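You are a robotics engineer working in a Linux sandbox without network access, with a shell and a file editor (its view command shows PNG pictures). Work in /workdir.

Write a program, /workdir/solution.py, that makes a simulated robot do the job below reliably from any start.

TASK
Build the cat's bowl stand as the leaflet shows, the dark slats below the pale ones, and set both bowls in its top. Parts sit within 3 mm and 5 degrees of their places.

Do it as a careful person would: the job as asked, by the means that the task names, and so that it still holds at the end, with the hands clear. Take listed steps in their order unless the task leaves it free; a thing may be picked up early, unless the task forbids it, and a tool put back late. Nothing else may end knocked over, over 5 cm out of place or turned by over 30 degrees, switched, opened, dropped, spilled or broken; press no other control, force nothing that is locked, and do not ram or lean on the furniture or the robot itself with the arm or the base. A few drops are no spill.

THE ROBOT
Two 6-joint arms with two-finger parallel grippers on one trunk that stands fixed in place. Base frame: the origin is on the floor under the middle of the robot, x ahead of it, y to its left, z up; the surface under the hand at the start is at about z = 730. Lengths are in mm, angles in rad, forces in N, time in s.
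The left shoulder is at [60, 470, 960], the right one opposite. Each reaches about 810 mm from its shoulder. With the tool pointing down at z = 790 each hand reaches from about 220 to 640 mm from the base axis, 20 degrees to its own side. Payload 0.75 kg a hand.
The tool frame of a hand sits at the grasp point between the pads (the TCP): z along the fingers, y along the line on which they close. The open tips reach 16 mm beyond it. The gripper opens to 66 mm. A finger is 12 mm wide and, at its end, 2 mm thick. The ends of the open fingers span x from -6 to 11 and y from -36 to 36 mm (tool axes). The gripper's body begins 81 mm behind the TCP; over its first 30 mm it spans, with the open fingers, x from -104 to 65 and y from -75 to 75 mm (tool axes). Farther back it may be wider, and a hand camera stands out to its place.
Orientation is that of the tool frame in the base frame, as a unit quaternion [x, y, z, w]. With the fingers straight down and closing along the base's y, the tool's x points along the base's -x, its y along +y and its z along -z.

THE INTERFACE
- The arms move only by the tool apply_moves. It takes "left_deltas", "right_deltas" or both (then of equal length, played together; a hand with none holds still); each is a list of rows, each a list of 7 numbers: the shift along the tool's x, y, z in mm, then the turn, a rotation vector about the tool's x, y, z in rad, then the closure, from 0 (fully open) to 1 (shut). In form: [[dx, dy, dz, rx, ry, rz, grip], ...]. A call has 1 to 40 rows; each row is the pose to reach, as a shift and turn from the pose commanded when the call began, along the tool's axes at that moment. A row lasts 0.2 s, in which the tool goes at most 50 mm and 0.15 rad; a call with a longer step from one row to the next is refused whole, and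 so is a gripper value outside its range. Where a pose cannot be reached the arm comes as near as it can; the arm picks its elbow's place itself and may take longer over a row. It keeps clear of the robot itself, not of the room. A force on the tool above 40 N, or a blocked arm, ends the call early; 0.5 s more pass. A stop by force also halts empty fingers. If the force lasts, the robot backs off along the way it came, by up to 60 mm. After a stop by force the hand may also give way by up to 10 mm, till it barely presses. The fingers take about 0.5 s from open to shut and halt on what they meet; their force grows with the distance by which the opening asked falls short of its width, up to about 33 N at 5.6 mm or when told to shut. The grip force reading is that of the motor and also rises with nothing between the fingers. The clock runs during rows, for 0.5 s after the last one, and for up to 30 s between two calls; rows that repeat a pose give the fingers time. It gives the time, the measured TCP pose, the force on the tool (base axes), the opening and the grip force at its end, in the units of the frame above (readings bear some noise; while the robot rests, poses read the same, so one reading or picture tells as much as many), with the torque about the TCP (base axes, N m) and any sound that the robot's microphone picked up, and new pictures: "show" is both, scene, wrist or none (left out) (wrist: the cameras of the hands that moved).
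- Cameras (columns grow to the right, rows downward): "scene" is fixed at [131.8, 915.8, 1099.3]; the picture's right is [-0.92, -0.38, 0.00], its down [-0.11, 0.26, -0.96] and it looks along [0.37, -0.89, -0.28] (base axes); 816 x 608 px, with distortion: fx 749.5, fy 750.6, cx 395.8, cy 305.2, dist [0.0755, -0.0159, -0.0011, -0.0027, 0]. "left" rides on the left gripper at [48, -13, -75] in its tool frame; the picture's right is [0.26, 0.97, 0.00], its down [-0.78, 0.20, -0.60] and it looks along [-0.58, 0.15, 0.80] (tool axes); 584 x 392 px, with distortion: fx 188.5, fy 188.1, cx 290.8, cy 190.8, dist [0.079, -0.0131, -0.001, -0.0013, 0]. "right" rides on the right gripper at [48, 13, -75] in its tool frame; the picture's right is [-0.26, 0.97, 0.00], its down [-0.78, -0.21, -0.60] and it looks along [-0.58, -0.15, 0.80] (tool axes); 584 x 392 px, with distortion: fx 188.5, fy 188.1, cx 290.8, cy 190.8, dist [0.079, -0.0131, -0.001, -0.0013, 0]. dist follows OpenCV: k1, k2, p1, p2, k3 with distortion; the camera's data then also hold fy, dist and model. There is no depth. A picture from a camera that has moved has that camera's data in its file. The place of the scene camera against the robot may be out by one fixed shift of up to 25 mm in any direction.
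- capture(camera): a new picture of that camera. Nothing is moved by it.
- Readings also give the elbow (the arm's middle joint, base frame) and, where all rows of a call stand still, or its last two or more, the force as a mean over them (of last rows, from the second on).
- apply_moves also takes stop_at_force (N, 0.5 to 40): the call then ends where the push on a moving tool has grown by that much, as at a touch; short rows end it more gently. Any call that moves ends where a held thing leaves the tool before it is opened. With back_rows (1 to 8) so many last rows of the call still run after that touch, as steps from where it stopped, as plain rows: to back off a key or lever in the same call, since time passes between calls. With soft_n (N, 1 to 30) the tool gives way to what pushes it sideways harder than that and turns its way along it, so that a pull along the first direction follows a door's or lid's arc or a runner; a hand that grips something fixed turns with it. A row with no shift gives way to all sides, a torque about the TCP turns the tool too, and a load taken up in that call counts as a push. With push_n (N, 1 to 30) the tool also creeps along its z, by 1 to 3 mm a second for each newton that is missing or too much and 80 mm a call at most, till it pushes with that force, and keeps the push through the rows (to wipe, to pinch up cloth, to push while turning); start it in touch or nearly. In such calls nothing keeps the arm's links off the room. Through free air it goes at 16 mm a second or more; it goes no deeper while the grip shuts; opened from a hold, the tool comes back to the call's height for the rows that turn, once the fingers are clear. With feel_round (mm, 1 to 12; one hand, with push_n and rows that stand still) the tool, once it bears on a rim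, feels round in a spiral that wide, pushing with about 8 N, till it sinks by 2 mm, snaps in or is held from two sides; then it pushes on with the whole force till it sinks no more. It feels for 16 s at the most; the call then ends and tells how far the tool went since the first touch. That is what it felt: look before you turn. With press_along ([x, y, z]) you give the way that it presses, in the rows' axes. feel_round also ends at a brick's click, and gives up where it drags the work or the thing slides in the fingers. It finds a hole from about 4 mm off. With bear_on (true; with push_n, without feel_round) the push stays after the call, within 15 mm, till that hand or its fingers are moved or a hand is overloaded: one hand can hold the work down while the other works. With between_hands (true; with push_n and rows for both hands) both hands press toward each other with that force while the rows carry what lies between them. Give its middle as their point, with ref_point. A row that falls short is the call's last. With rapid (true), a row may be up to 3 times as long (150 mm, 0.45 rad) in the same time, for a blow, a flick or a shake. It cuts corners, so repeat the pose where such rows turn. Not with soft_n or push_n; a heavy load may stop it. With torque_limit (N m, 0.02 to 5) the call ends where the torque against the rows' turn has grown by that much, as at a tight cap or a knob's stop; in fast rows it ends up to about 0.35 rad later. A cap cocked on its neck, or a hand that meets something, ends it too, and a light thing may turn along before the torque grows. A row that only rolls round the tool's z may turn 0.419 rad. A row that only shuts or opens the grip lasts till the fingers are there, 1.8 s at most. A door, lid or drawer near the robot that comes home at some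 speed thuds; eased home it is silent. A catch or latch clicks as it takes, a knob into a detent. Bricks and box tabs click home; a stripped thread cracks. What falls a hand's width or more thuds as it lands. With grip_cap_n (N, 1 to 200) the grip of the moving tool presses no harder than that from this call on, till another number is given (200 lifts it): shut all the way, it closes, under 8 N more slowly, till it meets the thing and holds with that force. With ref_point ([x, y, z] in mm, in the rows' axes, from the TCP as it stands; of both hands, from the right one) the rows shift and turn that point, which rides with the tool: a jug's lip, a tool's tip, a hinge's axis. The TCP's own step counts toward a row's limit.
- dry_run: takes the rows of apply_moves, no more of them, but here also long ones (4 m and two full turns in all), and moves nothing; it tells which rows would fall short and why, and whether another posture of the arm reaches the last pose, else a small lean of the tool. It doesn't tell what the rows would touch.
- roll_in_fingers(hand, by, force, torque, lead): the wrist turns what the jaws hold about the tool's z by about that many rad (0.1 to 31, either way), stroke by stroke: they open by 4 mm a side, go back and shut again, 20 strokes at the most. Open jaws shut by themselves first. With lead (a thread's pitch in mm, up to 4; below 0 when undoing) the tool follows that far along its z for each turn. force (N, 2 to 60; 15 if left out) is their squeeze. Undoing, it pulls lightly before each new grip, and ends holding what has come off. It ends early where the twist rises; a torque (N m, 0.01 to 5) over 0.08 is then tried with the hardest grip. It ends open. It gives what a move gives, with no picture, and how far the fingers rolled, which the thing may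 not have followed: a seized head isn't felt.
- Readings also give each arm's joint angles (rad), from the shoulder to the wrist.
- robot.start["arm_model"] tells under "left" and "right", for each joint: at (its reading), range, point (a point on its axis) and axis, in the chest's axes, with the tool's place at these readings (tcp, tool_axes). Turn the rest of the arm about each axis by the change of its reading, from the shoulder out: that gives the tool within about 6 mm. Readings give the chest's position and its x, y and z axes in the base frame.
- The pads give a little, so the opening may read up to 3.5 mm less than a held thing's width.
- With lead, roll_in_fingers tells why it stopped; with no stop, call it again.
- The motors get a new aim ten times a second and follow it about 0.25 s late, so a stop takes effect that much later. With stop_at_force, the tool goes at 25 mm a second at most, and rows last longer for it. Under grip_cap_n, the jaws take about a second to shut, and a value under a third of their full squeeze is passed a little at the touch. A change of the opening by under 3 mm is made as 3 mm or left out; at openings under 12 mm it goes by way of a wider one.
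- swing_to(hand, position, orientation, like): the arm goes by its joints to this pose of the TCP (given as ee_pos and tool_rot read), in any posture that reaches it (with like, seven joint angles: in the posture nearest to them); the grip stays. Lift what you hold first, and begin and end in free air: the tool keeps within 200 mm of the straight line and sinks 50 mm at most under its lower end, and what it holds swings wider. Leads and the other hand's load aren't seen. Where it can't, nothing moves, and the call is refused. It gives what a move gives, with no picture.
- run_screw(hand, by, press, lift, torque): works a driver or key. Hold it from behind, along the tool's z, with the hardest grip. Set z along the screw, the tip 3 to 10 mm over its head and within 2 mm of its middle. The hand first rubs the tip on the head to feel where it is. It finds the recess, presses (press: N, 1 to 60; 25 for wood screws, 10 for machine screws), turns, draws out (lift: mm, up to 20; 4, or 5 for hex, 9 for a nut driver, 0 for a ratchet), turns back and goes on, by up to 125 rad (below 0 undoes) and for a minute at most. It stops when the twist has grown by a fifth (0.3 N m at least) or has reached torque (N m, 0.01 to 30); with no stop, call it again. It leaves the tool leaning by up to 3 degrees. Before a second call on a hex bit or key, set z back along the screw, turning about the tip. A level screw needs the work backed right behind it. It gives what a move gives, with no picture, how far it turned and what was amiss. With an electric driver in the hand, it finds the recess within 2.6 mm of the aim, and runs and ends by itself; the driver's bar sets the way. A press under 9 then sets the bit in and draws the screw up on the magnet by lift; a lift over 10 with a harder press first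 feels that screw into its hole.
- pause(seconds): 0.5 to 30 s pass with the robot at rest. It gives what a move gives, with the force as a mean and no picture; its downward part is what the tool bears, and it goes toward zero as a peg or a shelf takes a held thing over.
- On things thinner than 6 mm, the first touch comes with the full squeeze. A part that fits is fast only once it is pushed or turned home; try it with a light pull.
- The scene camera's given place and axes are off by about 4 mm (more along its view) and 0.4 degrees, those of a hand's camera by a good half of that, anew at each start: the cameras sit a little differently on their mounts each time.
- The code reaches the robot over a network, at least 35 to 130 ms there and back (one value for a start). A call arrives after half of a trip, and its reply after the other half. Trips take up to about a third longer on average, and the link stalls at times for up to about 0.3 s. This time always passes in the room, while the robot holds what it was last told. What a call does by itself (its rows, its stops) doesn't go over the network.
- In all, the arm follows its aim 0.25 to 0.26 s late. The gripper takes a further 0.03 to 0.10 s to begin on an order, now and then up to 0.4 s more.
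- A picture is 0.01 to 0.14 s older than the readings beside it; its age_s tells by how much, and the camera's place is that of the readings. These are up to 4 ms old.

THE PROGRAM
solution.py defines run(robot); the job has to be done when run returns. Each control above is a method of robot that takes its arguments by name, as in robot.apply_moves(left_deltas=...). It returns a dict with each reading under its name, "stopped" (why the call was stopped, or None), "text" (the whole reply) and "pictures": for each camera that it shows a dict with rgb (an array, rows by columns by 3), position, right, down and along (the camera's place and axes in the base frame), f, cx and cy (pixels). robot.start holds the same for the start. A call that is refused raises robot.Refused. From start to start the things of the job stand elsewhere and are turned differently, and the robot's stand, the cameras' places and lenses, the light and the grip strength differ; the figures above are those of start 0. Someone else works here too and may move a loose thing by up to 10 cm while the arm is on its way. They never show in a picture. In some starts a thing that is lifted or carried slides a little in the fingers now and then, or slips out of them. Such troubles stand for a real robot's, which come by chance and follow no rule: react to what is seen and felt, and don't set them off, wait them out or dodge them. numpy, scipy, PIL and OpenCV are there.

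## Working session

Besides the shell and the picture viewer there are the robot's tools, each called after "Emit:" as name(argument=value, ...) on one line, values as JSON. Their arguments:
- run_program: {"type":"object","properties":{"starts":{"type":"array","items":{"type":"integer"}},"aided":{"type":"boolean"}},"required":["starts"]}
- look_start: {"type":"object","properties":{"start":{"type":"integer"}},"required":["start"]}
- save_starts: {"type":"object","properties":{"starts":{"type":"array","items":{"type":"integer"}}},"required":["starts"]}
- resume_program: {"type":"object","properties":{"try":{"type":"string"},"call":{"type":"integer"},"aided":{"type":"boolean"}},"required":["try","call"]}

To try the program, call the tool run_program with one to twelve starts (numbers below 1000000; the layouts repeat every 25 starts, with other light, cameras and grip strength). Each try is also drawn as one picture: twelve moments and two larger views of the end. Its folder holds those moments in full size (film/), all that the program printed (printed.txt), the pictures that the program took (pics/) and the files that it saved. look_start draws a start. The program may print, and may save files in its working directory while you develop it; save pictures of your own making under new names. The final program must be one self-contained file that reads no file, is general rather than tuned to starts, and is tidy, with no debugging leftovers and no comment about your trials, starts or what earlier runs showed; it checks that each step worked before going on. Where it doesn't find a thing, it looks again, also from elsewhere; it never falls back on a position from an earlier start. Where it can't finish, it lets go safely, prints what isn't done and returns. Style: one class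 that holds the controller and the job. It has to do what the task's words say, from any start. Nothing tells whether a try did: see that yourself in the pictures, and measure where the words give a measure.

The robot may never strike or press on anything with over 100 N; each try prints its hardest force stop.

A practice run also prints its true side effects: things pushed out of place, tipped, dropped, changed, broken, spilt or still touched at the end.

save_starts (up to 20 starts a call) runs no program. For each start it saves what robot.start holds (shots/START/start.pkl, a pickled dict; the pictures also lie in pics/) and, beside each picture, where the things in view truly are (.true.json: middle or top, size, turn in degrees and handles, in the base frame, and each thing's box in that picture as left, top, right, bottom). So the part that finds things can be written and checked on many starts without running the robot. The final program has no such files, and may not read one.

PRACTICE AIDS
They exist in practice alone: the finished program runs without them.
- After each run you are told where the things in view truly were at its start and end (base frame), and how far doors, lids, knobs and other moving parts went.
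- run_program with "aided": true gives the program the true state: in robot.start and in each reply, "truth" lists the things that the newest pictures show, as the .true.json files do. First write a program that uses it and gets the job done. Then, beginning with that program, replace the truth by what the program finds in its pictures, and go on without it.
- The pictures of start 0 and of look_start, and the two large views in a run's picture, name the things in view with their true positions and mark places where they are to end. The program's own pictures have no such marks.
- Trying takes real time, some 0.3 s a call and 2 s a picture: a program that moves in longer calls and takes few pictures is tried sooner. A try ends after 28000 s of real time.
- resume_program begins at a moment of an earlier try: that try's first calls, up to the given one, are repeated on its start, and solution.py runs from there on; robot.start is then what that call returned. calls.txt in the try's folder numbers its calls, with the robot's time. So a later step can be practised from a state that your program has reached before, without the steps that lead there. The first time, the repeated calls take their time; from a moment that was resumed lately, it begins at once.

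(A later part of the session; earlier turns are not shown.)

```bash
cd /workdir/dev; sed -n 210,408p vis.py
```

```text
            if not len(rows):
                break
        hidden[rows] = True
    return hidden


# ---------------------------------------------------------------- edges in a picture

def edge_points(view, body, blockers=(), spacing=5.0):
    """Points on the body's visible edges, with the way across the edge in the picture."""
    camera = view.pose @ view.mount
    local = inverse(camera) @ body.pose
    eye = inverse(local)[:3, 3]
    edges = body.shape.edges
    facing = np.einsum('nij,nj->ni', edges[:, 2:], unit(eye - edges[:, 0])) > 0
    dull = facing.all(1) & ((edges[:, 2:] @ body.pose[2, :3]).max(1) < 0.6) & (body.shape.bevel > 0)
    rows = np.flatnonzero(facing.any(1) & ~dull)
    ends = project(view, carry(local, edges[rows, :2].reshape(-1, 3))).reshape(-1, 2, 2)
    length = np.where(ends.min((1, 2)) > -900, np.linalg.norm(ends[:, 1] - ends[:, 0], axis=1), 0)
    count = np.where(length > 2.5, np.maximum(np.round(length / spacing), 1), 0).astype(int)
    piece = np.repeat(np.arange(len(rows)), count)
    share = (np.arange(len(piece)) - np.repeat(np.cumsum(count) - count, count) + 0.5) / count[piece]
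    row = rows[piece]
    along = edges[row, 1] - edges[row, 0]
    points = edges[row, 0] + share[:, None] * along
    at = project(view, carry(local, points))
    keep = sample(view.free, at) > 0.99
    keep[keep] = ~blocked(camera[:3, 3], carry(body.pose, points[keep]),
                          [body] + [b for b in blockers if b is not body] + view.robot)
    row, points, at, along, piece = row[keep], points[keep], at[keep], unit(along[keep]), piece[keep]
    if body.shape.bevel:
        # Of a bevel one sees the border that stands out farther or, within the outline, the lower one.
        first, second = edges[row, 2], edges[row, 3]
        side = np.cross(along, points - eye)
        share = np.abs(np.sum(first * side, 1)) > np.abs(np.sum(second * side, 1))
        share = np.where(facing[row].all(1), (second - first) @ body.pose[2, :3] > 0, share)[:, None] * 1.0
        points = points - body.shape.bevel * (share * second + (1 - share) * first)
        at = project(view, carry(local, points))
    tangent = unit(project(view, carry(local, points + 0.05 * along)) - at)
    across = tangent[:, ::-1] * (1, -1)
    # The way across points out of the face that is seen; of two, out of the upper one.
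    up = edges[row, 2:] @ body.pose[2, :3]
    which = np.argmax(facing[row] * (2 + up), 1)
    face, other = edges[row, 2 + which], edges[row, 3 - which]
    outward = other - face * np.sum(other * face, 1, keepdims=True)
    across *= np.where(np.sum((project(view, carry(local, points + 0.05 * outward)) - at) * across, 1) < 0, -1, 1)[:, None]
    scale = np.linalg.norm(np.sum((project(view, carry(local, points + 0.01 * np.eye(3)[:, None])) - at) * across, -1), axis=0)
    return Record(points=points, at=at, across=across, rim=~facing[row].all(1), row=row, scale=np.minimum(100 * scale, 8),
                  zoom=np.clip(100 * scale / 1.5, 1, 3),
                  lit=up[np.arange(len(row)), which] > 0.8, size=(length / np.maximum(count, 1))[piece])


def warmth(rgb):
    """Near 0.5 on the legs' orange wood, 0.2 on pale wood and 0 on grey."""
    return (rgb[..., 0] - 0.5 * (rgb[..., 1] + rgb[..., 2])) / (rgb[..., 0] + 25.0)


def find_steps(view, body, found, reach):
    """Add to each edge point the colour steps across it: how far off, and how strong."""
    offsets = np.arange(-reach - 2, reach + 2.1, 0.5)
    tangent = found.across[:, ::-1] * (1, -1) * np.minimum(found.size / 4, 1.4)[:, None]
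    line = found.at[:, None] + offsets[:, None] * (found.across * found.zoom[:, None])[:, None]
    profile = sample(view.rgb, line[:, :, None] + np.array([-1, 0, 1])[:, None] * tangent[:, None, None]).mean(2)
    free = sample(view.free, line) > 0.99
    slope = np.zeros_like(profile)
    slope[:, 2:-2] = (profile[:, 4:] + profile[:, 3:-1] - profile[:, 1:-3] - profile[:, :-4]) / 3
    size = np.linalg.norm(slope, axis=2)
    before, here, after = size[:, 3:-5], size[:, 4:-4], size[:, 5:-3]
    inner, outer = profile[:, :-8], profile[:, 8:]
    strength = here / (0.12 * np.maximum(inner, outer).max(2) + 6)
    peak = (here > before) & (here >= after) & free[:, :-8] & free[:, 8:] & (strength > 0.3)
    if body.shape.kind == 'pale':
        peak &= ~found.lit[:, None] | (slope[:, 4:-4].sum(2) < 0)
    if body.shape.kind == 'orange':
        peak &= (warmth(inner) > 0.2) & (found.rim[:, None] | (warmth(outer) > 0.2))
    strength = np.where(peak, np.tanh(strength / 1.5), 0)
    offset = offsets[4:-4] + 0.25 * (before - after) / np.minimum(before - 2 * here + after, -1e-6)
    best = np.argsort(-strength / (1 + np.abs(offsets[4:-4]) / reach), 1)[:, :4]
    found.offset = np.where(np.take_along_axis(peak, best, 1), np.take_along_axis(offset, best, 1), 0)
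    found.strength = np.take_along_axis(strength, best, 1)
    return found


def crowded(found):
    """Edge points with another, parallel edge too near to be told apart."""
    out = np.zeros(len(found.at), bool)
    i, j = cKDTree(found.at).query_pairs(4.5, output_type='ndarray').T
    apart = np.abs(np.sum((found.at[i] - found.at[j]) * found.across[i], 1))
    near = (np.abs(np.sum(found.across[i] * found.across[j], 1)) > 0.9) & (apart < 2.0) & (apart > 0.4) & \
        (found.row[i] != found.row[j])
    out[i[near]] = out[j[near]] = True
    return out


def spread(shift, angle, place=np.eye(4)):
    """Covariance of a pose known to about shift (mm) and angle (degrees) along the axes of place."""
    axes = np.kron(np.eye(2), place[:3, :3])
    return axes @ np.diag(np.concatenate([np.broadcast_to(shift, 3), rad(np.broadcast_to(angle, 3))]) ** 2) @ axes.T


def leverage(lever):
    """The step of a pose that hangs by the lever from a point, for each step of that point."""
    slope = np.eye(6)
    slope[:3, 3:] = -skew(lever)
    return slope


def belief(items, doubt):
    """What is known of some views or bodies before a fit: they are where they now stand, within a covariance."""
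    return Record(items=items, poses=np.array([item.pose for item in items]), doubt=doubt)


def fit(views, bodies, beliefs, blockers=(), ties=(), reaches=(6, 3, 2)):
    """Move the items of the beliefs until the bodies' edges lie on the pictures' edges.

    A tie (view, body, pose, covariance) draws a body to a pose in that view's frame. Leaves in each belief
    the doubt that is left, and in each body its support: per view, the points tried and those that agree.
    """
    loose = [item for known in beliefs for item in known.items]
    slot = {id(item): slice(6 * k, 6 * k + 6) for k, item in enumerate(loose)}
    firmness = block_diag(np.zeros((0, 0)), *[np.linalg.inv(known.doubt) for known in beliefs])
    blockers = list(bodies) + [b for b in blockers if not among(b, bodies)]
    for reach in reaches:
        pairs = [(view, body, edge_points(view, body, blockers)) for view in views for body in bodies]
        pairs = [(view, body, find_steps(view, body, found, reach)) for view, body, found in pairs if len(found.at)]
        for view, body, found in pairs:
            found.weight = np.where(crowded(found), 0.2, 1.0) * np.minimum(found.size / 5, 1) * \
                np.where(found.rim | (body.shape.bevel == 0), 1.0, 0.4)
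        for width in np.maximum(reach * np.array([0.6, 0.45, 0.3, 0.22, 0.22]), 0.5):
            normal = firmness.copy()
            pull = firmness @ np.ravel([gap(place, item.pose) for known in beliefs
                                        for place, item in zip(known.poses, known.items)])

            def add(parts, weight, error):
                parts = [(slot[id(item)], slope) for item, slope in parts if id(item) in slot]
                for rows, slope in parts:
                    weighted = slope.T * weight if weight.ndim == 1 else slope.T @ weight
                    pull[rows] += weighted @ error
                    for columns, other in parts:
                        normal[rows, columns] += weighted @ other

            for view, body, held, doubt in ties:
                back = np.kron(np.eye(2), view.pose[:3, :3].T)
                lever = leverage(body.pose[:3, 3] - view.pose[:3, 3])
                add([(body, back), (view, -back @ lever)], np.linalg.inv(doubt), gap(held, inverse(view.pose) @ body.pose))
            for view, body, found in pairs:
                world = carry(body.pose, found.points)
                moved = np.sum((pixels(view, world + np.vstack([np.zeros(3), 0.01 * np.eye(3)])[:, None]) - found.at)
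                               * found.across, -1) / found.zoom
                slope = np.clip((moved[1:] - moved[0]).T / 0.01, -20, 20)
                errors = found.offset - moved[0][:, None]
                belief = found.strength * np.exp(-0.5 * (errors / width) ** 2)
                total = belief.sum(1)
                found.error = (belief * errors).sum(1) / np.maximum(total, 1e-9)
                found.agree = total / (total + 0.25)
                found.slopes = [(body, np.hstack([slope, np.cross(world - body.pose[:3, 3], slope)])),
                                (view, -np.hstack([slope, np.cross(world - view.pose[:3, 3], slope)]))]
                # The points of one edge share an error, so together they count for no more than that allows.
                weight, line = found.weight * found.agree / width ** 2, body.shape.lines[found.row]
                shared = (0.25 ** 2 + (found.scale * (0.22 + 0.2 * body.shape.bevel)) ** 2) / found.zoom ** 2
                add(found.slopes, weight / (1 + np.bincount(line, weight * shared)[line]), found.error)
            step = np.linalg.solve(normal, pull)
            for item in loose:
                item.pose = nudge(item.pose, step[slot[id(item)]])
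    for body in bodies:
        body.support = np.zeros((len(views), 2))
    for view, body, found in pairs:
        body.support[[view is other for other in views]] = found.weight.sum(), found.weight @ np.minimum(found.agree / 0.65, 1)
    left = np.linalg.inv(normal)
    for known in beliefs:
        rows = slice(slot[id(known.items[0])].start, slot[id(known.items[-1])].stop)
        known.left = left[rows, rows]


# ---------------------------------------------------------------- searching

def edge_distances(view):
    """For 16 ways from bright to dark, each pixel's distance to the nearest such edge."""
    if not hasattr(view, 'distances'):
        smooth = np.sqrt(cv2.GaussianBlur(view.rgb, (0, 0), 0.8) + 10) * 16
        dx, dy = (cv2.Sobel(smooth, cv2.CV_32F, *order) for order in ((1, 0), (0, 1)))
        edge = (cv2.Canny(dx.astype(np.int16), dy.astype(np.int16), 30, 55, L2gradient=True) > 0) & (view.free > 0)
        way = np.arctan2(-dy.sum(2), -dx.sum(2)) * 8 / np.pi
        view.distances = np.stack([
            np.minimum(4 * cv2.distanceTransform((~(edge & (np.abs((way - k + 8) % 16 - 8) < 1))).astype(np.uint8),
                                                 cv2.DIST_L2, 3), 255).astype(np.uint8) for k in range(16)])
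    return view.distances


def match(view, local, points, outward, signed, width):
    """How near points lie to the picture's edges, for many poses (local: body in camera).

    outward is a step from each point along its edge, with the face on its left in the
    picture. Returns a closeness from 0 to 1 and whether the point is in the picture.
    """
    distances = edge_distances(view)
    local = local.astype(np.float32)
    at = project(view, carry(local, points.astype(np.float32)))
    way = project(view, carry(local, (points + outward).astype(np.float32))) - at
```

```bash
cd /workdir/dev; cat plan.py job.py
```

```text
# ---------------------------------------------------------------- grasps and seats

PINCH = np.array([3.5, 0, 10])  # where the pads press, in the tool's frame
VIEW_EDGE = 52.0  # how far along the tool's x a hand camera sees what the hand holds


def pinches(points, headings, leans, roll=0):
    """Tool poses for all these pinch points (x runs along the heading), headings and leans, in degrees."""
    tools = pose(points)[:, None] @ spin(EX, rad(roll)) @ tool_at((0, 0, 0), 0.0, rad(leans)) @ pose(-PINCH)
    return (spin(EZ, rad(headings))[:, None, None] @ tools).reshape(-1, 4, 4)


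def handle(shape, grasps, width, twins, reach=np.inf, sight=6.0):
    """Tell a shape its grasps, the fingers' gap, and the turns that leave it alike.

    A grasp costs more as it lies off the shape's middle, by 1 at the reach, and as more of the shape lies
    behind the hand camera's view, by the worth of its sight.
    """
    pinch = carry(grasps, PINCH[None])[:, 0]
    unseen = np.mean(carry(inverse(grasps), shape.points)[..., 0] > VIEW_EDGE, 1)
    shape.grasps, shape.width, shape.twins = grasps, width, np.array(twins)
    shape.grasp_cost = np.sum((pinch / reach) ** 2, 1) + sight * (unseen - unseen.min()) + \
        0.3 * (np.sum(pinch * grasps[:, :3, 2], 1) > 0)


HALF_TURNS = [np.eye(4), *spin(np.eye(3), np.pi)]
SLAT_GRASPS = pinches([(x, 0, z) for x in range(-110, 111, 10) for z in (1, 8)], [90, 270], range(-60, 61, 5))
handle(LEG, pinches([(x, 0, z) for x in (-9.5, -5, 0, 5, 9.5) for z in (-27, -18, -7, 7, 18, 27)], [0, 90, 180, 270],
                    np.arange(-180, 180, 7.5)), 28.0, [np.eye(4), spin(unit([1, 1, 0]), np.pi)], (7, 7, 26))
handle(DARK_SLAT, SLAT_GRASPS, 8.0, HALF_TURNS, (90, 90, 9))
handle(PALE_SLAT, SLAT_GRASPS, 8.0, HALF_TURNS, (90, 90, 9))
handle(PANEL, pinches([(x, 0, z) for x in range(-20, 21, 10) for z in (10, 20)], [90, 270], range(-60, 61, 5)),
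       8.0, HALF_TURNS, (25, 25, 22))
handle(TOP, pinches([(-0.7, 0, -2)], [0, 180], range(-45, 46, 3)), 29.0, HALF_TURNS, sight=0)
# The outer finger slants from the bowl's flange to its wall; in any other grasp the bowl would swing.
handle(BOWL, np.concatenate([pinches([(0, 47.2 * side, -8.0)], range(0, 360, 15), range(-30, 26, 5), -32 * side)
                             for side in (-1, 1)]), 9.0, spin(EZ, rad(np.arange(0, 360, 15))))


def squared(in_hand):
    """The nearest pose of a flat-faced part that lies flat between the pads."""
    across = in_hand[:3, :3] @ np.round(in_hand[1, :3])
    flat = pose(PINCH, turn(np.cross(across, EY))) @ pose(-PINCH) @ in_hand
    return shifted(flat, -flat[1, 3] * EY)


def slips(tool, in_hand):
    """Where a held part would be after sliding down or tipping between the pads."""
    down = -unit(tool[2, :3] * (1, 0, 1))
    return [tool @ pose(PINCH + slide * down) @ spin(EY, rad(tip)) @ pose(-PINCH) @ in_hand
            for slide, tip in ((12, 0), (24, 0), (34, 0), (4, 18), (4, -18))]


def spot(name, shape, base, at, yaw=0, entry=0.0, drop=0.0, attitude=UPRIGHT):
    """A place for a part on a base. The part meets its holes entry mm above it, and may be let go drop mm early."""
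    return Record(name=name, shape=shape, base=base, local=pose(at) @ spin(EZ, rad(yaw)) @ attitude, entry=entry,
                  drop=drop, part=None)


def seats_on(plinth):
    """The leaflet's steps in their order; in each, the far seats come first."""
    rows, ends = (('far', 1), ('near', -1)), (('right', -1), ('left', 1))
    return [[spot(f'{row} {end} leg', LEG, plinth, (60 * x, 140 * y, 42), 180 * (y > 0) + 90 * (x != y), 15)
             for row, x in rows for end, y in ends],
            [spot(f'{row} dark slat', DARK_SLAT, plinth, (60 * x, 0, 26), 0, 64, 48) for row, x in rows],
            [spot(f'{row} pale slat', PALE_SLAT, plinth, (60 * x, 0, 58), 0, 32, 20) for row, x in rows],
            [spot(f'{end} end panel', PANEL, plinth, (0, 140 * y, 41.5), 90, 64, 30) for end, y in ends],
            [spot('top', TOP, plinth, (0, 0, 82), 0, 15)],
            [spot(f'{end} bowl', BOWL, plinth, (0, 66 * y, 91), 0, 40, 30) for end, y in ends]]


def stops_on(rack, shape):
    """Where a part can stand on the rack, to be taken again by another grasp or by the other hand."""
    if shape is LEG:
        return [spot('rack', LEG, rack, (*at, 40), yaw, 15) for at in RACK_HOLES for yaw in (0, 90, 180, 270)] + \
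            [spot('rack', LEG, rack, (0, y, 22), attitude=spin(EX, np.pi / 2) @ spin(EZ, roll))
             for y in (-72, 0, 72) for roll in rad([0, 90, 180, 270])]
    height = 8 - shape.bounds[0, 2]
    return [spot('rack', shape, rack, (0, y, height)) for y in (-72, -36, 0, 36, 72) if shape is not TOP]


def where(place):
    return place.base.pose @ place.local


def misfit(part, place):
    """How far each of the part's corners is from where the place wants it."""
    corners = box_points(part.shape.bounds)
    return carry(part.pose, corners) - carry(where(place), corners)


def align(part, target):
    """Of the part's poses that look alike, take the one nearest to the target."""
    twins = part.pose @ part.shape.twins
    part.pose = twins[np.argmin(np.linalg.norm(gap(twins, target)[:, 3:], axis=1))]
WIDEST = 66.0
BOARD = 742.0  # the job's board lies on the bench
PLINTH_HEIGHT = BOARD + 23
PALE_WOOD = np.array([245, 230, 203])
# What each hand looks at first: x and y from the plinth (y to its own side), heading, distance.
SCAN = [(0, 50, -15, 360), (0, 110, -70, 270), (-120, 90, -10, 270), (-200, 120, 0, 270), (-160, 300, 0, 270),
        (-50, 280, 0, 270), (60, 280, 0, 280), (-50, 400, 60, 280), (-70, 200, -90, 280)]
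SHORTEST_SPAN, LONGEST_SPAN = 270.0, 596.0  # from shoulder to wrist
STRETCH = 3.0  # how much of its reserve in reach a hand may use for a part that it already holds
SLACK = 13.0  # how much wider than a part the fingers open to pass it
STOPOVER = 5.0  # what it costs, beside awkward poses, to set a part down on its way
TURNING = [0, 1, 3, 4, 5, 6]  # the robot lists seven joints, of which these turn
# How far the errors of an arm's readings may go: joint zeros (rad), the shoulder's place (mm),
# and the camera's place on the hand (mm, rad).
ARM_ERRORS = np.array([0.015, 0.008, 0.01] + [0.04] * 3 + [12.0] * 3 + [0.4, 0.4, 0.7] + [0.004] * 3)


class Trouble(Exception):
    """A step did not work as it should."""


class StandBuilder:
    """Builds the cat's bowl stand: sees, plans and moves."""

    def __init__(self, robot):
        self.robot = robot
        self.arms = {name: self.make_arm(name, side) for name, side in (('left', 1), ('right', -1))}
        self.read(robot.start)
        self.scene_pose = camera_pose(robot.start['pictures']['scene'])
        self.plinth, self.rack = thing(PLINTH, pose()), thing(RACK, pose())
        self.steps = seats_on(self.plinth)
        self.seats = [seat for step in self.steps for seat in step]
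        self.site = self.ground = self.last = None
        self.things, self.rounds, self.stale = [], 0, False
        self.balance = {name: np.ones(3, np.float32) for name in ('scene', *self.arms)}

    # ------------------------------------------------------------ the arms and their errors

    def make_arm(self, name, side):
        start = self.robot.start
        model = start['arm_model'][name]
        points = np.array(model['point'])
        arm = Record(name=name, side=side, shoulder=points[1] + start['chest position'],
                     upper=np.linalg.norm(points[3] - points[1]), fore=np.linalg.norm(points[5] - points[3]),
                     tool=np.linalg.norm(model['tcp'] - points[5]),
                     errors=np.zeros(len(ARM_ERRORS)), doubt=np.diag(ARM_ERRORS ** 2),
                     trim=np.zeros((2, 6)), command=None, in_step=False, grip=0.0, held=None,
                     bias=np.eye(4), lens=None, shunned=np.zeros((0, 4, 4)))
        arm.mount = inverse(self.reading(start, name)) @ camera_pose(start['pictures'][name])
        q = joints_for(arm, self.reading(start, name))[0]
        axes = jacobian(arm, q)[3:].T
        arm.signs = np.sign(np.sum(axes * np.array(model['axis'])[TURNING], 1))
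        arm.zeros = q - arm.signs * np.array(model['at'])[TURNING]
        arm.limits = np.sort(arm.signs * np.array(model['range'])[TURNING].T + arm.zeros, 0) + \
            np.outer([1, -1], [0.1, 0.04, 0.1, 1.2, 0.1, 0.15])
        return arm

    @staticmethod
    def reading(reply, name):
        return pose(reply[name + '_ee_pos'], Rotation.from_quat(reply[name + '_tool_rot']).as_matrix())

    def read(self, reply):
        for name, arm in self.arms.items():
            arm.q = joints_for(arm, self.reading(reply, name))[0]
            if arm.held is not None:
                arm.held.pose = self.seen_tool(arm) @ arm.in_hand
            arm.opening = reply[name + '_opening']
        return reply

    @staticmethod
    def true_tool(arm, q=None, errors=None):
        """Where the tool truly is at these motor angles."""
        q, errors = arm.q if q is None else q, arm.errors if errors is None else errors
        return shifted(tool_pose(arm, q + errors[..., :6]), errors[..., 6:9])

    def seen_tool(self, arm):
        """Where the tool is, given the last picture from about here."""
        return inverse(arm.bias) @ self.true_tool(arm)

    @staticmethod
    def true_mount(arm, errors=None):
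        return nudge(np.eye(4), (arm.errors if errors is None else errors)[..., 9:]) @ arm.mount

    @staticmethod
    def motor_angles(arm, tool):
        """The motor angles that truly bring the tool to these poses, and the wrist's span."""
        q, span = joints_for(arm, shifted(tool, -arm.errors[6:9]), least_bend=0.25)
        return q - arm.errors[:6], span

    def reachable(self, arm, tool, stretch=0.0):
        """Whether the hand gets to these poses with some reserve, which stretch (mm) uses up."""
        q, span = self.motor_angles(arm, tool)
        within = (q > arm.limits[0] - stretch / 200) & (q < arm.limits[1] + stretch / 200)
        within = within.all(-1) & (span > SHORTEST_SPAN - 10 * stretch) & (span < LONGEST_SPAN + stretch)
        return within & (np.abs(q[..., 4] - 1.125) < 0.825 + stretch / 50)

    def links(self, arm, q=None):
        """The arm's links, as things that hide and hinder."""
        q = arm.q if q is None else q
        frames, tool = shifted(link_poses(arm, q + arm.errors[:6]), arm.errors[6:9]), self.true_tool(arm, q)
        return [thing(PALM, tool), thing(finger_shape(arm.opening), tool), thing(LINK, frames[2]),
                thing(LINK, frames[1]), thing(COLUMN, frames[0])]

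    def expect(self, views):
        """Put one hand's views where the arm's known errors place them; returns that belief."""
        arm, slopes = views[0].arm, []
        probes = arm.errors + 0.01 * np.diag(ARM_ERRORS)
        for view in views:
            view.pose, view.mount = self.true_tool(arm, view.q), self.true_mount(arm)
            moved = self.true_tool(arm, view.q, probes) @ self.true_mount(arm, probes) @ inverse(view.mount)
            slopes.append(gap(moved, view.pose).T / (0.01 * ARM_ERRORS))
        slope = np.vstack(slopes)
        known = belief(views, slope @ arm.doubt @ slope.T + np.kron(np.eye(len(views)), spread(0.45, 0.12)))
        known.slope = slope
        return known

    def learn(self, known):
        """Update an arm's errors from where its pictures turned out to be taken; the rest is its bias there."""
        arm, last = known.items[0].arm, known.items[-1]
        gain = arm.doubt @ known.slope.T @ np.linalg.inv(known.doubt)
        arm.errors = arm.errors + gain @ gap(np.array([view.pose for view in known.items]), known.poses).ravel()
        arm.doubt = arm.doubt - gain @ (known.doubt - known.left) @ gain.T + np.diag((0.01 * ARM_ERRORS) ** 2)
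        arm.bias = self.true_tool(arm, last.q) @ inverse(last.pose)

    # ------------------------------------------------------------ moving

    @staticmethod
    def lag(arm, q):
        """How far the joints rest from their command after moving up and after moving down."""
        reach = arm.upper * np.sin(q[1]) + arm.fore * np.sin(q[1] + q[2])
        levers = -jacobian(arm, q)[2]
        sag = np.array([0, 0.052 * reach - 5.2, 6.5, 0.055 * levers[3], 0.02 * levers[4], 0])
        sag[1:3] += np.array([0.02, 0.04]) * (levers[1] - reach)
        friction = np.array([2.4, 0.03 * reach, 7.0, 3.5, 3.7, 2.8])
        return np.array([sag - friction, sag + friction]) / 1000 + arm.trim

    def send(self, arm, commands):
        """Command these joint angles, one row each."""
        poses = []
        for tool in tool_pose(arm, np.array(commands)):
            last = poses[-1] if poses else arm.command
            step = gap(tool, last)
            pieces = int(max(np.linalg.norm(step[:3]) / 48, np.linalg.norm(step[3:]) / 0.14)) + 1
            poses += [nudge(last, step * (k + 1) / pieces) for k in range(pieces)]
        for first in range(0, len(poses), 40):
            steps = inverse(arm.command) @ np.array(poses[first:first + 40])
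            rows = np.column_stack([steps[:, :3, 3], turn_of(steps), np.full(len(steps), arm.grip)])
            reply = self.read(self.robot.apply_moves(**{arm.name + '_deltas': rows.tolist()}))
            arm.command = poses[first + len(rows) - 1]
            if reply['stopped'] or 'out of reach' in reply['text']:
                arm.command, arm.in_step = tool_pose(arm, arm.q - self.lag(arm, arm.q).mean(0)), False
                raise Trouble(f'the {arm.name} hand was stopped: {reply["stopped"] or "out of reach"}')

    def follow(self, arm, path, free=True):
        """Take the joints through these angles, leading each by its sag and friction; in free air, learn those."""
        command, last = joints_for(arm, arm.command)[0], arm.q
        up, down = self.lag(arm, last)
        slack = np.clip((last - command - up) / np.maximum(down - up, 1e-3), 0, 1)
        commands, still = [], np.ones(6, bool)
        for q in path:
            slack = np.clip(slack - (q - last) / 0.001, 0, 1)
            still &= np.abs(q - arm.q) < 2e-4
            up, down = self.lag(arm, q)
            commands.append(np.where(still, command, q - up - slack * (down - up)))
            last = q
        self.send(arm, commands)
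        if free:
            miss = np.clip(arm.q - last, -0.012, 0.012) * ~still
            arm.trim += 0.45 * miss * np.array([(slack == 0) + 0.5 * (slack == 1), (slack == 1) + 0.5 * (slack == 0)])

    def relax(self, arm):
        """Stop pushing, without moving."""
        self.send(arm, [arm.q - self.lag(arm, arm.q).mean(0)])

    def line(self, arm, goal, pace, start=None):
        """Joint angles along the straight way to a tool pose, at about pace mm a row."""
        start = self.true_tool(arm) if start is None else start
        step = gap(goal, start)
        rows = int(max(np.linalg.norm(step[:3]), 200 * np.linalg.norm(step[3:])) / pace) + 2
        share = np.sin(np.linspace(0, np.pi / 2, rows + 1)) ** 2
        path = np.unwrap(self.motor_angles(arm, nudge(start, np.outer(share, step)))[0], axis=0)
        return np.clip(path, arm.limits[0] - 0.05, arm.limits[1] + 0.05)

    def lower(self, arm, goal, way=EZ, free=True):
        """Line up with the goal at once, then go straight in, against the way."""
        over = shifted(goal, 0.9 * (gap(self.true_tool(arm), goal)[:3] @ way) * way)
        self.follow(arm, np.vstack([self.line(arm, over, 12)[1:], self.line(arm, goal, 7, over)[1:]]), free)

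    def withdraw(self, arm, shift):
        self.follow(arm, self.line(arm, shifted(self.true_tool(arm), shift), 12)[1:], free=False)

    def swing(self, arm, q):
        """Go to these joint angles, in free air; this also makes the commanded pose known."""
        command = tool_pose(arm, q - self.lag(arm, q).mean(0))
        self.read(self.robot.swing_to(hand=arm.name, position=command[:3, 3].tolist(),
                                      orientation=Rotation.from_matrix(command[:3, :3]).as_quat().tolist(),
                                      like=np.insert((q - arm.zeros) * arm.signs, 2, 0).tolist()))
        arm.command, arm.in_step = command, True

    def arc(self, arm, start, goal):
        """Joint angles of a smooth move by the joints."""
        tools = tool_pose(arm, np.linspace(start, goal, 12))
        steps = gap(tools[1:], tools[:-1])
        rows = int(np.maximum(np.linalg.norm(steps[:, :3], axis=1) / 28, np.linalg.norm(steps[:, 3:], axis=1) / 0.09).sum()) + 2
        share = np.linspace(0, 1, rows + 1)[1:]
        return start + np.outer(share - 0.6 * np.sin(2 * np.pi * share) / (2 * np.pi), goal - start)

    def set_grip(self, arm, opening):
        arm.grip = float(np.clip(1 - opening / WIDEST, 0, 1))
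        self.send(arm, [joints_for(arm, arm.command)[0]])

    def other(self, arm):
        return next(other for other in self.arms.values() if other is not arm)

    def heights(self, arm, margin):
        """The relief that this arm has to keep clear of."""
        hands = self.links(self.other(arm))[:2]
        return relief([item for item in self.things if item is not arm.held] + hands, self.ground, margin)

    @staticmethod
    def bulk(arm):
        """Points on the hand and on what it holds."""
        held = [] if arm.held is None else [carry(arm.in_hand, arm.held.shape.points)]
        return np.vstack([hand_points(arm.opening)] + held)

    def travel(self, arm, goal):
        """Go straight up till clear of all that may stand about, across by the joints, and straight down."""
        heights, bulk, arm.bias = np.maximum(self.heights(arm, 12), BOARD + 85), self.bulk(arm), np.eye(4)
        ends = np.array([self.true_tool(arm), goal])
        lifts = np.clip(18 - headroom(heights, ends, bulk), 0, 160)
        for extra in range(0, 200, 25):
            up, down = (self.line(arm, shifted(end, (lift + extra) * EZ), 16, end) for end, lift in zip(ends, lifts))
            across = self.arc(arm, up[-1], down[-1])
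            if headroom(heights, self.true_tool(arm, across), bulk).min() > 12:
                break
        else:
            raise Trouble(f'there is no clear way for the {arm.name} hand')
        if not arm.in_step:
            self.follow(arm, up, free=False)
            self.swing(arm, up[-1])
            up = up[-1:]
        self.follow(arm, np.vstack([up[1:], across, down[-2::-1]]))

    @staticmethod
    def home(arm):
        return tool_at(arm.shoulder + (270, -70 * arm.side, 40))

    def park(self, arm):
        if np.linalg.norm(gap(self.true_tool(arm), self.home(arm))[:3]) > 40:
            self.travel(arm, self.home(arm))

    def park_both(self):
        for arm in self.arms.values():
            self.park(arm)
```

```bash
cd /workdir/dev; cat see.py find.py
```

```text
    # ------------------------------------------------------------ seeing

    def picture(self, name):
        picture = self.robot.capture(camera=name)['pictures'][name]
        arm = self.arms.get(name)
        if arm is None:
            view = make_view(picture, self.scene_pose)
        else:
            view = make_view(picture, self.true_tool(arm), self.true_mount(arm))
            view.q = arm.q
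            mask_fingers(view, arm.opening)
            arm.lens = arm.lens or view
        view.arm, view.rgb = arm, view.rgb * self.balance[name]
        view.robot = [link for other in self.arms.values() if other is not arm for link in self.links(other)]
        return view

    def viewpoints(self, arm, target, distance, headings, leans):
        """Tool poses from which the hand's camera sees the target clear of the fingers."""
        tools = tool_at((0, 0, 0), np.reshape(headings, (-1, 1)), np.reshape(leans, (1, -1))).reshape(-1, 4, 4)
        spot = arm.mount[:3, 3] + distance * unit([-0.2, 0.05 * arm.side, 1])
        return shifted(tools, target - tools[:, :3, :3] @ spot)

    def find_plinth(self, view):
        """The places where a fixed view may show the plinth, best first."""
        found = []
        for height in PLINTH_HEIGHT + np.array([-15, 0, 15]):
            for place in sweep([view], PLINTH, height, ((280, 780), (-300, 420)), rad(np.arange(-90, 90, 3)), 2, 4, 3):
                body = thing(PLINTH, place)
                known = belief([body], spread(8, (0.3, 0.3, 2)))
                seek([view], body, known.doubt)
                fit([view], [body], [known])
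                face = np.vstack([circle(radius, at, 12) for at in BOWL_HOLES for radius in (20, 40, 62)])
                grey = sample(view.rgb, pixels(view, carry(body.pose, np.insert(face, 2, 10, 1)))).mean(1)
                found.append((agreement(body) - np.mean(grey < 0.7 * np.percentile(grey, 80)), body.pose))
        return [pose([*place[:2, 3], PLINTH_HEIGHT - 10]) @ spin(EZ, turn_of(place)[2])
                for _, place in sorted(found, key=lambda item: -item[0])]

    def set_ground(self, floor):
        """The bare relief: the board, the robot's own trunk, and the leaflets that lean behind the plinth."""
        x, y = np.ogrid[:RELIEF_SIZE[0], :RELIEF_SIZE[1]]
        behind, aside = (row[0] * (x + RELIEF_CORNER[0]) + row[1] * (y + RELIEF_CORNER[1]) + row[3]
                         for row in inverse(self.site)[:2])
        behind -= np.where(np.abs(aside) < 215, 106, 180)
        self.ground = np.where(x + RELIEF_CORNER[0] < 120, 1300, np.maximum(BOARD + 1.4 * behind, floor)).astype(np.float32)

    def scan(self, arm):
        """Pictures of this arm's side of the board, one by one; each round takes them from other places."""
        self.park(self.other(arm))
        twist, shift = 35 * np.sin(2.1 * self.rounds), 45 * np.sin(self.rounds * np.array([1.3, 2.7]))
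        for x, y, heading, distance in SCAN:
            target = carry(self.site, np.array([[x + shift[0], arm.side * (y + shift[1]), 0]]))[0]
            tools = self.viewpoints(arm, target, distance, rad(arm.side * (heading + twist)), rad(np.arange(10, 50, 5)))
            tools = tools[self.reachable(arm, tools)]
            tools = tools[headroom(self.heights(arm, 12), tools, self.bulk(arm)) > 15]
            if len(tools):
                self.travel(arm, tools[0])
                yield self.picture(arm.name)
        self.park(arm)

    @staticmethod
    def gauge_camera(arm, views):
        """Find the camera's place on the hand from the fingertips, which alone are dark in all its views."""
        view, tips = Record(**vars(views[0])), thing(fingertip_shape(arm.opening), pose())
        view.rgb, view.free = np.max([other.rgb for other in views], 0), np.ones_like(view.free)
        view.pose, view.robot = pose(), []
        fit([view], [tips], [belief([tips], spread(2.5, 0.01))], reaches=(8, 5, 3, 2))
        if agreement(tips) > 0.5:
            arm.mount = inverse(tips.pose) @ view.mount

    def locate(self, view):
        """Find from the plinth where a hand's view was taken, and learn from it; returns whether that worked."""
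        known = self.expect([view])
        aim(view, [self.plinth], known.doubt)
        fit([view], [self.plinth], [known], reaches=(4, 2))
        tried, agreed = self.plinth.support[0]
        if agreed > 0.45 * tried + 12:
            self.learn(known)
            return True
        view.pose = known.poses[0]
        return False

    def even_colours(self, name, views):
        """Take a camera's colour cast out, by the plinth's pale wood."""
        gain = PALE_WOOD / np.maximum(face_colour(views, self.plinth), 100)
        self.balance[name] = (gain / gain[1]).astype(np.float32)
        for view in views:
            view.rgb = view.rgb * self.balance[name]

    def calibrate(self, site):
        """Scan round the plinth that may be at this site, learning the arms' errors; returns the views if it is."""
        self.site = self.plinth.pose = site
        self.things, views = [self.plinth], []
        self.set_ground(BOARD + 110)
        for arm in self.arms.values():
            arm.errors, arm.doubt = np.zeros(len(ARM_ERRORS)), np.diag(ARM_ERRORS ** 2)
            own = list(self.scan(arm))
            self.gauge_camera(arm, own)
            if sum(self.locate(view) for view in own) < 3:
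                return None
            self.even_colours(arm.name, own)
            views += own
        return views

    def pictures(self, arms, scene=True):
        return [self.picture(name) for name in [arm.name for arm in arms] + ['scene'] * scene]

    def adjust(self, views, doubts, ties=()):
        """Fit the views, and some bodies that are given with their doubts, to all else that is known.

        Returns what came out for the hands.
        """
        subjects = [body for body, _ in doubts]
        held = [arm.held for arm in self.arms.values()]
        rest = [body for body in self.things if not among(body, subjects + held)]
        hands = [[view for view in views if view.arm is arm] for arm in self.arms.values()]
        hands = [self.expect(own) for own in hands if own]
        beliefs = [belief([view], spread(0.4, 0.03)) for view in views if not view.arm]
        beliefs += [belief([body], doubt) for body, doubt in doubts]
        if among(self.plinth, rest):
            frame = [self.plinth] + [body for body in rest if body.seat]
            for body in frame[1:]:
                body.pose = where(body.seat)
            slope = np.vstack([leverage(body.pose[:3, 3] - self.plinth.pose[:3, 3]) for body in frame])
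            play = block_diag(spread(0.01, 0.001), *[spread(0.3, 0.4)] * (len(frame) - 1))
            beliefs.append(belief(frame, slope @ spread((0.3, 0.3, 0.1), (0.03, 0.03, 0.08)) @ slope.T + play))
        others = [belief([body], doubt_of(body, 0.3 if body is self.rack else 1.5))
                  for body in rest if body is not self.plinth and not body.seat]
        fit(views, subjects + rest, hands + beliefs + others, ties=ties, reaches=(5, 3, 2))
        for known in others:
            known.items[0].pose = known.poses[0]
        return hands

    def conclude(self, hands, part):
        """Learn from a fit about a part, and forget the other things that it showed to be gone."""
        gone = [body for body in self.things
                if body is not part and body.support[:, 0].sum() > 80 and agreement(body) < 0.3]
        for body in gone:
            self.forget(body)
        if among(self.plinth, gone):
            raise Trouble('the plinth has been moved')
        for known in hands:
            self.learn(known)

    def second_guess(self, views, part, doubt, elsewhere=()):
        """Search more widely for a part, and move it if it fits clearly better there; returns whether it did."""
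        others = [body for body in self.things if body is not part]
        best, place = merit(part) + 3 + 0.04 * part.support[:, 0].sum(), None
        for k, start in enumerate([part.pose, *elsewhere]):
            guess = thing(part.shape, start)
            seek(views, guess, doubt, others)
            fit(views, [guess], [belief([guess], doubt)], others, reaches=(3, 2))
            step = gap(guess.pose, start)
            score = merit(guess) - 0.5 * step @ np.linalg.solve(doubt, step) - 3 * (k > 0)
            if score > best and agreement(guess) > 0.5:
                best, place = score, guess.pose
        if place is not None:
            part.pose = place
        return place is not None

    def look(self, views, part, distance):
        """Measure where a resting part is, which may have moved by some distance; returns whether it is seen."""
        hands = self.adjust(views, [(part, doubt_of(part, 1.2))])
        lengthwise = spread((0, 0.2 * part.shape.bounds[1, 1], 0), 0, part.pose)
        if self.second_guess(views, part, doubt_of(part, distance) + lengthwise):
            hands = self.adjust(views, [(part, doubt_of(part, 1.2))])
        self.conclude(hands, part)
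        return agreement(part) > 0.55

    def watch(self, views):
        """Measure where the part in the first view's hand is, in the fingers and against all else."""
        arm, part = views[0].arm, views[0].arm.held
        if arm.opening < 3:
            raise Trouble(f'the {part.shape.name} has slipped out')
        flat = not among(part.shape, (TOP, BOWL))
        play = spread((1, 0.5, 1), (0.8, 1.2, 0.6)) if flat else spread(1, 2)
        slide = spread((4, 0.5, 4), (0.8, 5, 0.8)) if flat else spread((3, 2, 3), (8, 5, 4))
        for last in (False, True):
            in_hand = squared(arm.in_hand) if flat else arm.in_hand
            lever = leverage(in_hand[:3, 3] - PINCH)
            part.pose = self.true_tool(arm) @ in_hand
            hands = self.adjust(views, [(part, spread(50, 50))], [(views[0], part, in_hand, lever @ play @ lever.T)])
            tool = views[0].pose
            lever = np.kron(np.eye(2), tool[:3, :3]) @ lever
            slid = not last and self.second_guess(views, part, lever @ slide @ lever.T, slips(tool, in_hand))
            arm.in_hand = inverse(tool) @ part.pose
            if not slid:
                break
        self.conclude(hands, part)
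        if agreement(part) < 0.3 or part.shape is TOP and abs(part.pose[2, 2]) < np.cos(rad(10)):
            raise Trouble(f'the {part.shape.name} is not held well')

    def examine(self, part):
        """Look at a resting part with each hand in turn; returns the views."""
        views = []
        for arm in self.arms.values():
            self.park(self.other(arm))
            end = carry(part.pose, np.outer([-0.6, 0.6], part.shape.bounds[1] * EY))
            for distance in (170, 260):
                if self.point_camera(arm, part, end[np.argmax(arm.side * end[:, 1])], distance):
                    views.append(self.picture(arm.name))
        return views + [self.picture('scene')]

    def point_camera(self, arm, body, target, distance):
        """Go where the hand's camera sees much of the body round the target; returns whether there is such a place."""
        tools = self.viewpoints(arm, target, distance, rad(np.arange(0, 360, 20)), rad([0, 15, 30, 45]))
        tools = tools[self.reachable(arm, tools)]
        tools = tools[headroom(self.heights(arm, 30), tools, self.bulk(arm)) > 20]
        view, scores = Record(**vars(arm.lens)), []
        view.robot = self.links(self.other(arm))
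        for view.pose in tools:
            points = carry(body.pose, edge_points(view, body, self.things).points)
            scores.append(np.sum(np.exp(-np.linalg.norm(points - target, axis=1) / 80)))
        if scores:
            self.travel(arm, tools[np.argmax(scores)])
        return bool(scores)
    # ------------------------------------------------------------ finding the parts

    def area(self):
        """Where on the bench parts may lie."""
        x, y = self.site[:2, 3]
        return (x - 300, x + 200), (y - 560, y + 520)

    def settle(self, views, body, doubt):
        """Move a roughly placed body onto its edges in the views; returns how well it agrees with them."""
        views, known = best_views(views, body, 7, self.things), belief([body], doubt)
        if not views:
            return 0.0
        seek(views[:5], body, doubt, self.things, (3, 2.5, 2, 1.5, 1.2))
        fit(views, [body], [known], self.things, reaches=(3, 2))
        return agreement(body)

    def turn_grooves(self, views, leg, lead=0.0):
        """Turn a leg by quarters if its grooves fit the views better so, by the lead; returns whether it did."""
        views, others = best_views(views, leg, 7, self.things), [body for body in self.things if body is not leg]
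        options = [thing(LEG, leg.pose @ spin(EZ, quarter * np.pi / 2)) for quarter in range(4)]
        for option in options:
            fit(views, [option], [belief([option], spread(1.5, 3))], others, reaches=(2, 2))
        best = max(options, key=lambda option: merit(option) + lead * (option is options[0]))
        if best is not options[0]:
            leg.pose = best.pose
        return best is not options[0]

    def leg_candidates(self, views, count):
        for place in orange_rods(views, self.area(), BOARD, count, self.things):
            options = []
            for roll in rad([0, 30, 60]):
                leg = thing(LEG, place @ spin(EZ, roll))
                options.append((self.settle(views, leg, spread((2.5, 2.5, 4), (5, 5, 12), leg.pose)), leg))
            leg = max(options, key=lambda item: item[0])[1]
            self.turn_grooves(views, leg)
            yield self.settle(views, leg, spread(1.5, 3)), leg

    def slab_candidates(self, views, shape, count):
        for height, attitude, shift, angle in RESTS[shape.name]:
            yaws, tried = [0] if shape is BOWL else np.arange(0, np.pi, 5 / shape.bounds[1, 1]), []
            for place in sweep(views, shape, BOARD + height, self.area(), yaws, 60, attitude=attitude):
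                body = thing(shape, place)
                if len(tried) < count and not any(overlap(body, other) for other in self.things + tried):
                    score = self.settle(views, body, spread(shift, angle, place))
                    red, green, _ = face_colour(views, body, self.things)
                    dark = green < 135 and red > 1.1 * green
                    tried.append(body)
                    yield score * (among(shape, (PLINTH, TOP, BOWL)) or dark == (shape is DARK_SLAT)), body

    def search(self, views, shape, count):
        """Add up to count bodies of this shape that the views show to the known things; returns whether any is."""
        options = self.leg_candidates(views, count + 1) if shape is LEG else self.slab_candidates(views, shape, count + 3)
        found = 0
        for score, body in sorted(options, key=lambda item: -item[0]):
            if found < count and score > 0.5 and not any(overlap(body, other) for other in self.things):
                found += 1
                base = next((base for base in (self.plinth, self.rack) if base.shape is shape), None)
                if base:
                    half_turn = spin(EZ, np.pi * (body.pose[0, 0] < 0))
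                    base.pose, body = body.pose @ half_turn, base
                self.things.append(body)
                for seat in self.seats:
                    if seat.base is body and seat.part:
                        seat.part.pose = where(seat)
                        self.things.append(seat.part)
        return found > 0

    def missing(self):
        """The shapes of which some are not accounted for, with their number."""
        counts = [(shape, count - sum(body.shape is shape for body in self.things)) for shape, count in KIT]
        return [(shape, count) for shape, count in counts if count]

    def forget(self, body):
        """Strike out a thing that is not where it was thought to be, with all that is built on it."""
        if body.seat and among(self.plinth, self.things):
            body.seat.part = body.seat = None
        self.stale = True
        self.things = [other for other in self.things if other is not body and not (other.seat and other.seat.base is body)]

    def refit(self, views):
        """Fit all things and the views to each other, and forget what the views do not bear out."""
        held = [arm.held for arm in self.arms.values()]
        for arm in self.arms.values():
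            arm.doubt = np.diag(ARM_ERRORS ** 2) / 9
        loose = [body for body in self.things if not body.seat and not among(body, [self.plinth, *held])]
        for known in self.adjust(views, [(body, resting_doubt(body)) for body in loose]):
            self.learn(known)
        for body in [body for body in self.things if not among(body, held)]:
            if agreement(body) < (0.55 if among(body, loose) else 0.4 * (body.support[:, 0].sum() > 80)):
                self.forget(body)

    def search_all(self, views):
        """Search the views for all that is missing; the large things first, as they hide others."""
        for size in (130, 0, 0):
            missing = [(shape, count) for shape, count in self.missing() if shape.bounds[1, 1] > size + 2]
            if any([self.search(views, shape, count) for shape, count in missing]):
                self.refit(views)
        self.set_ground(BOARD)
        self.stale = False

    def take_stock(self):
        """Look over the whole board anew."""
        self.rounds += 1
        self.set_ground(BOARD + 110)
        views = [view for arm in self.arms.values() for view in self.scan(arm)]
        self.refit(views)
        self.search_all(views)
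        self.tick_off()

    def survey(self):
        """Find the plinth, learn the errors of arms and cameras, and find the parts."""
        for arm in self.arms.values():
            self.swing(arm, self.motor_angles(arm, self.home(arm))[0])
        for guess in range(4):
            views = self.calibrate(self.find_plinth(self.picture('scene'))[guess])
            if views:
                break
            self.park_both()
        else:
            raise Trouble('the plinth is not to be seen')
        self.search_all(views)
        scene = self.picture('scene')
        known = belief([scene], spread(12, 0.4))
        aim(scene, self.things, known.doubt)
        fit([scene], self.things, [known])
        self.scene_pose = scene.pose
        self.even_colours('scene', [scene])
```

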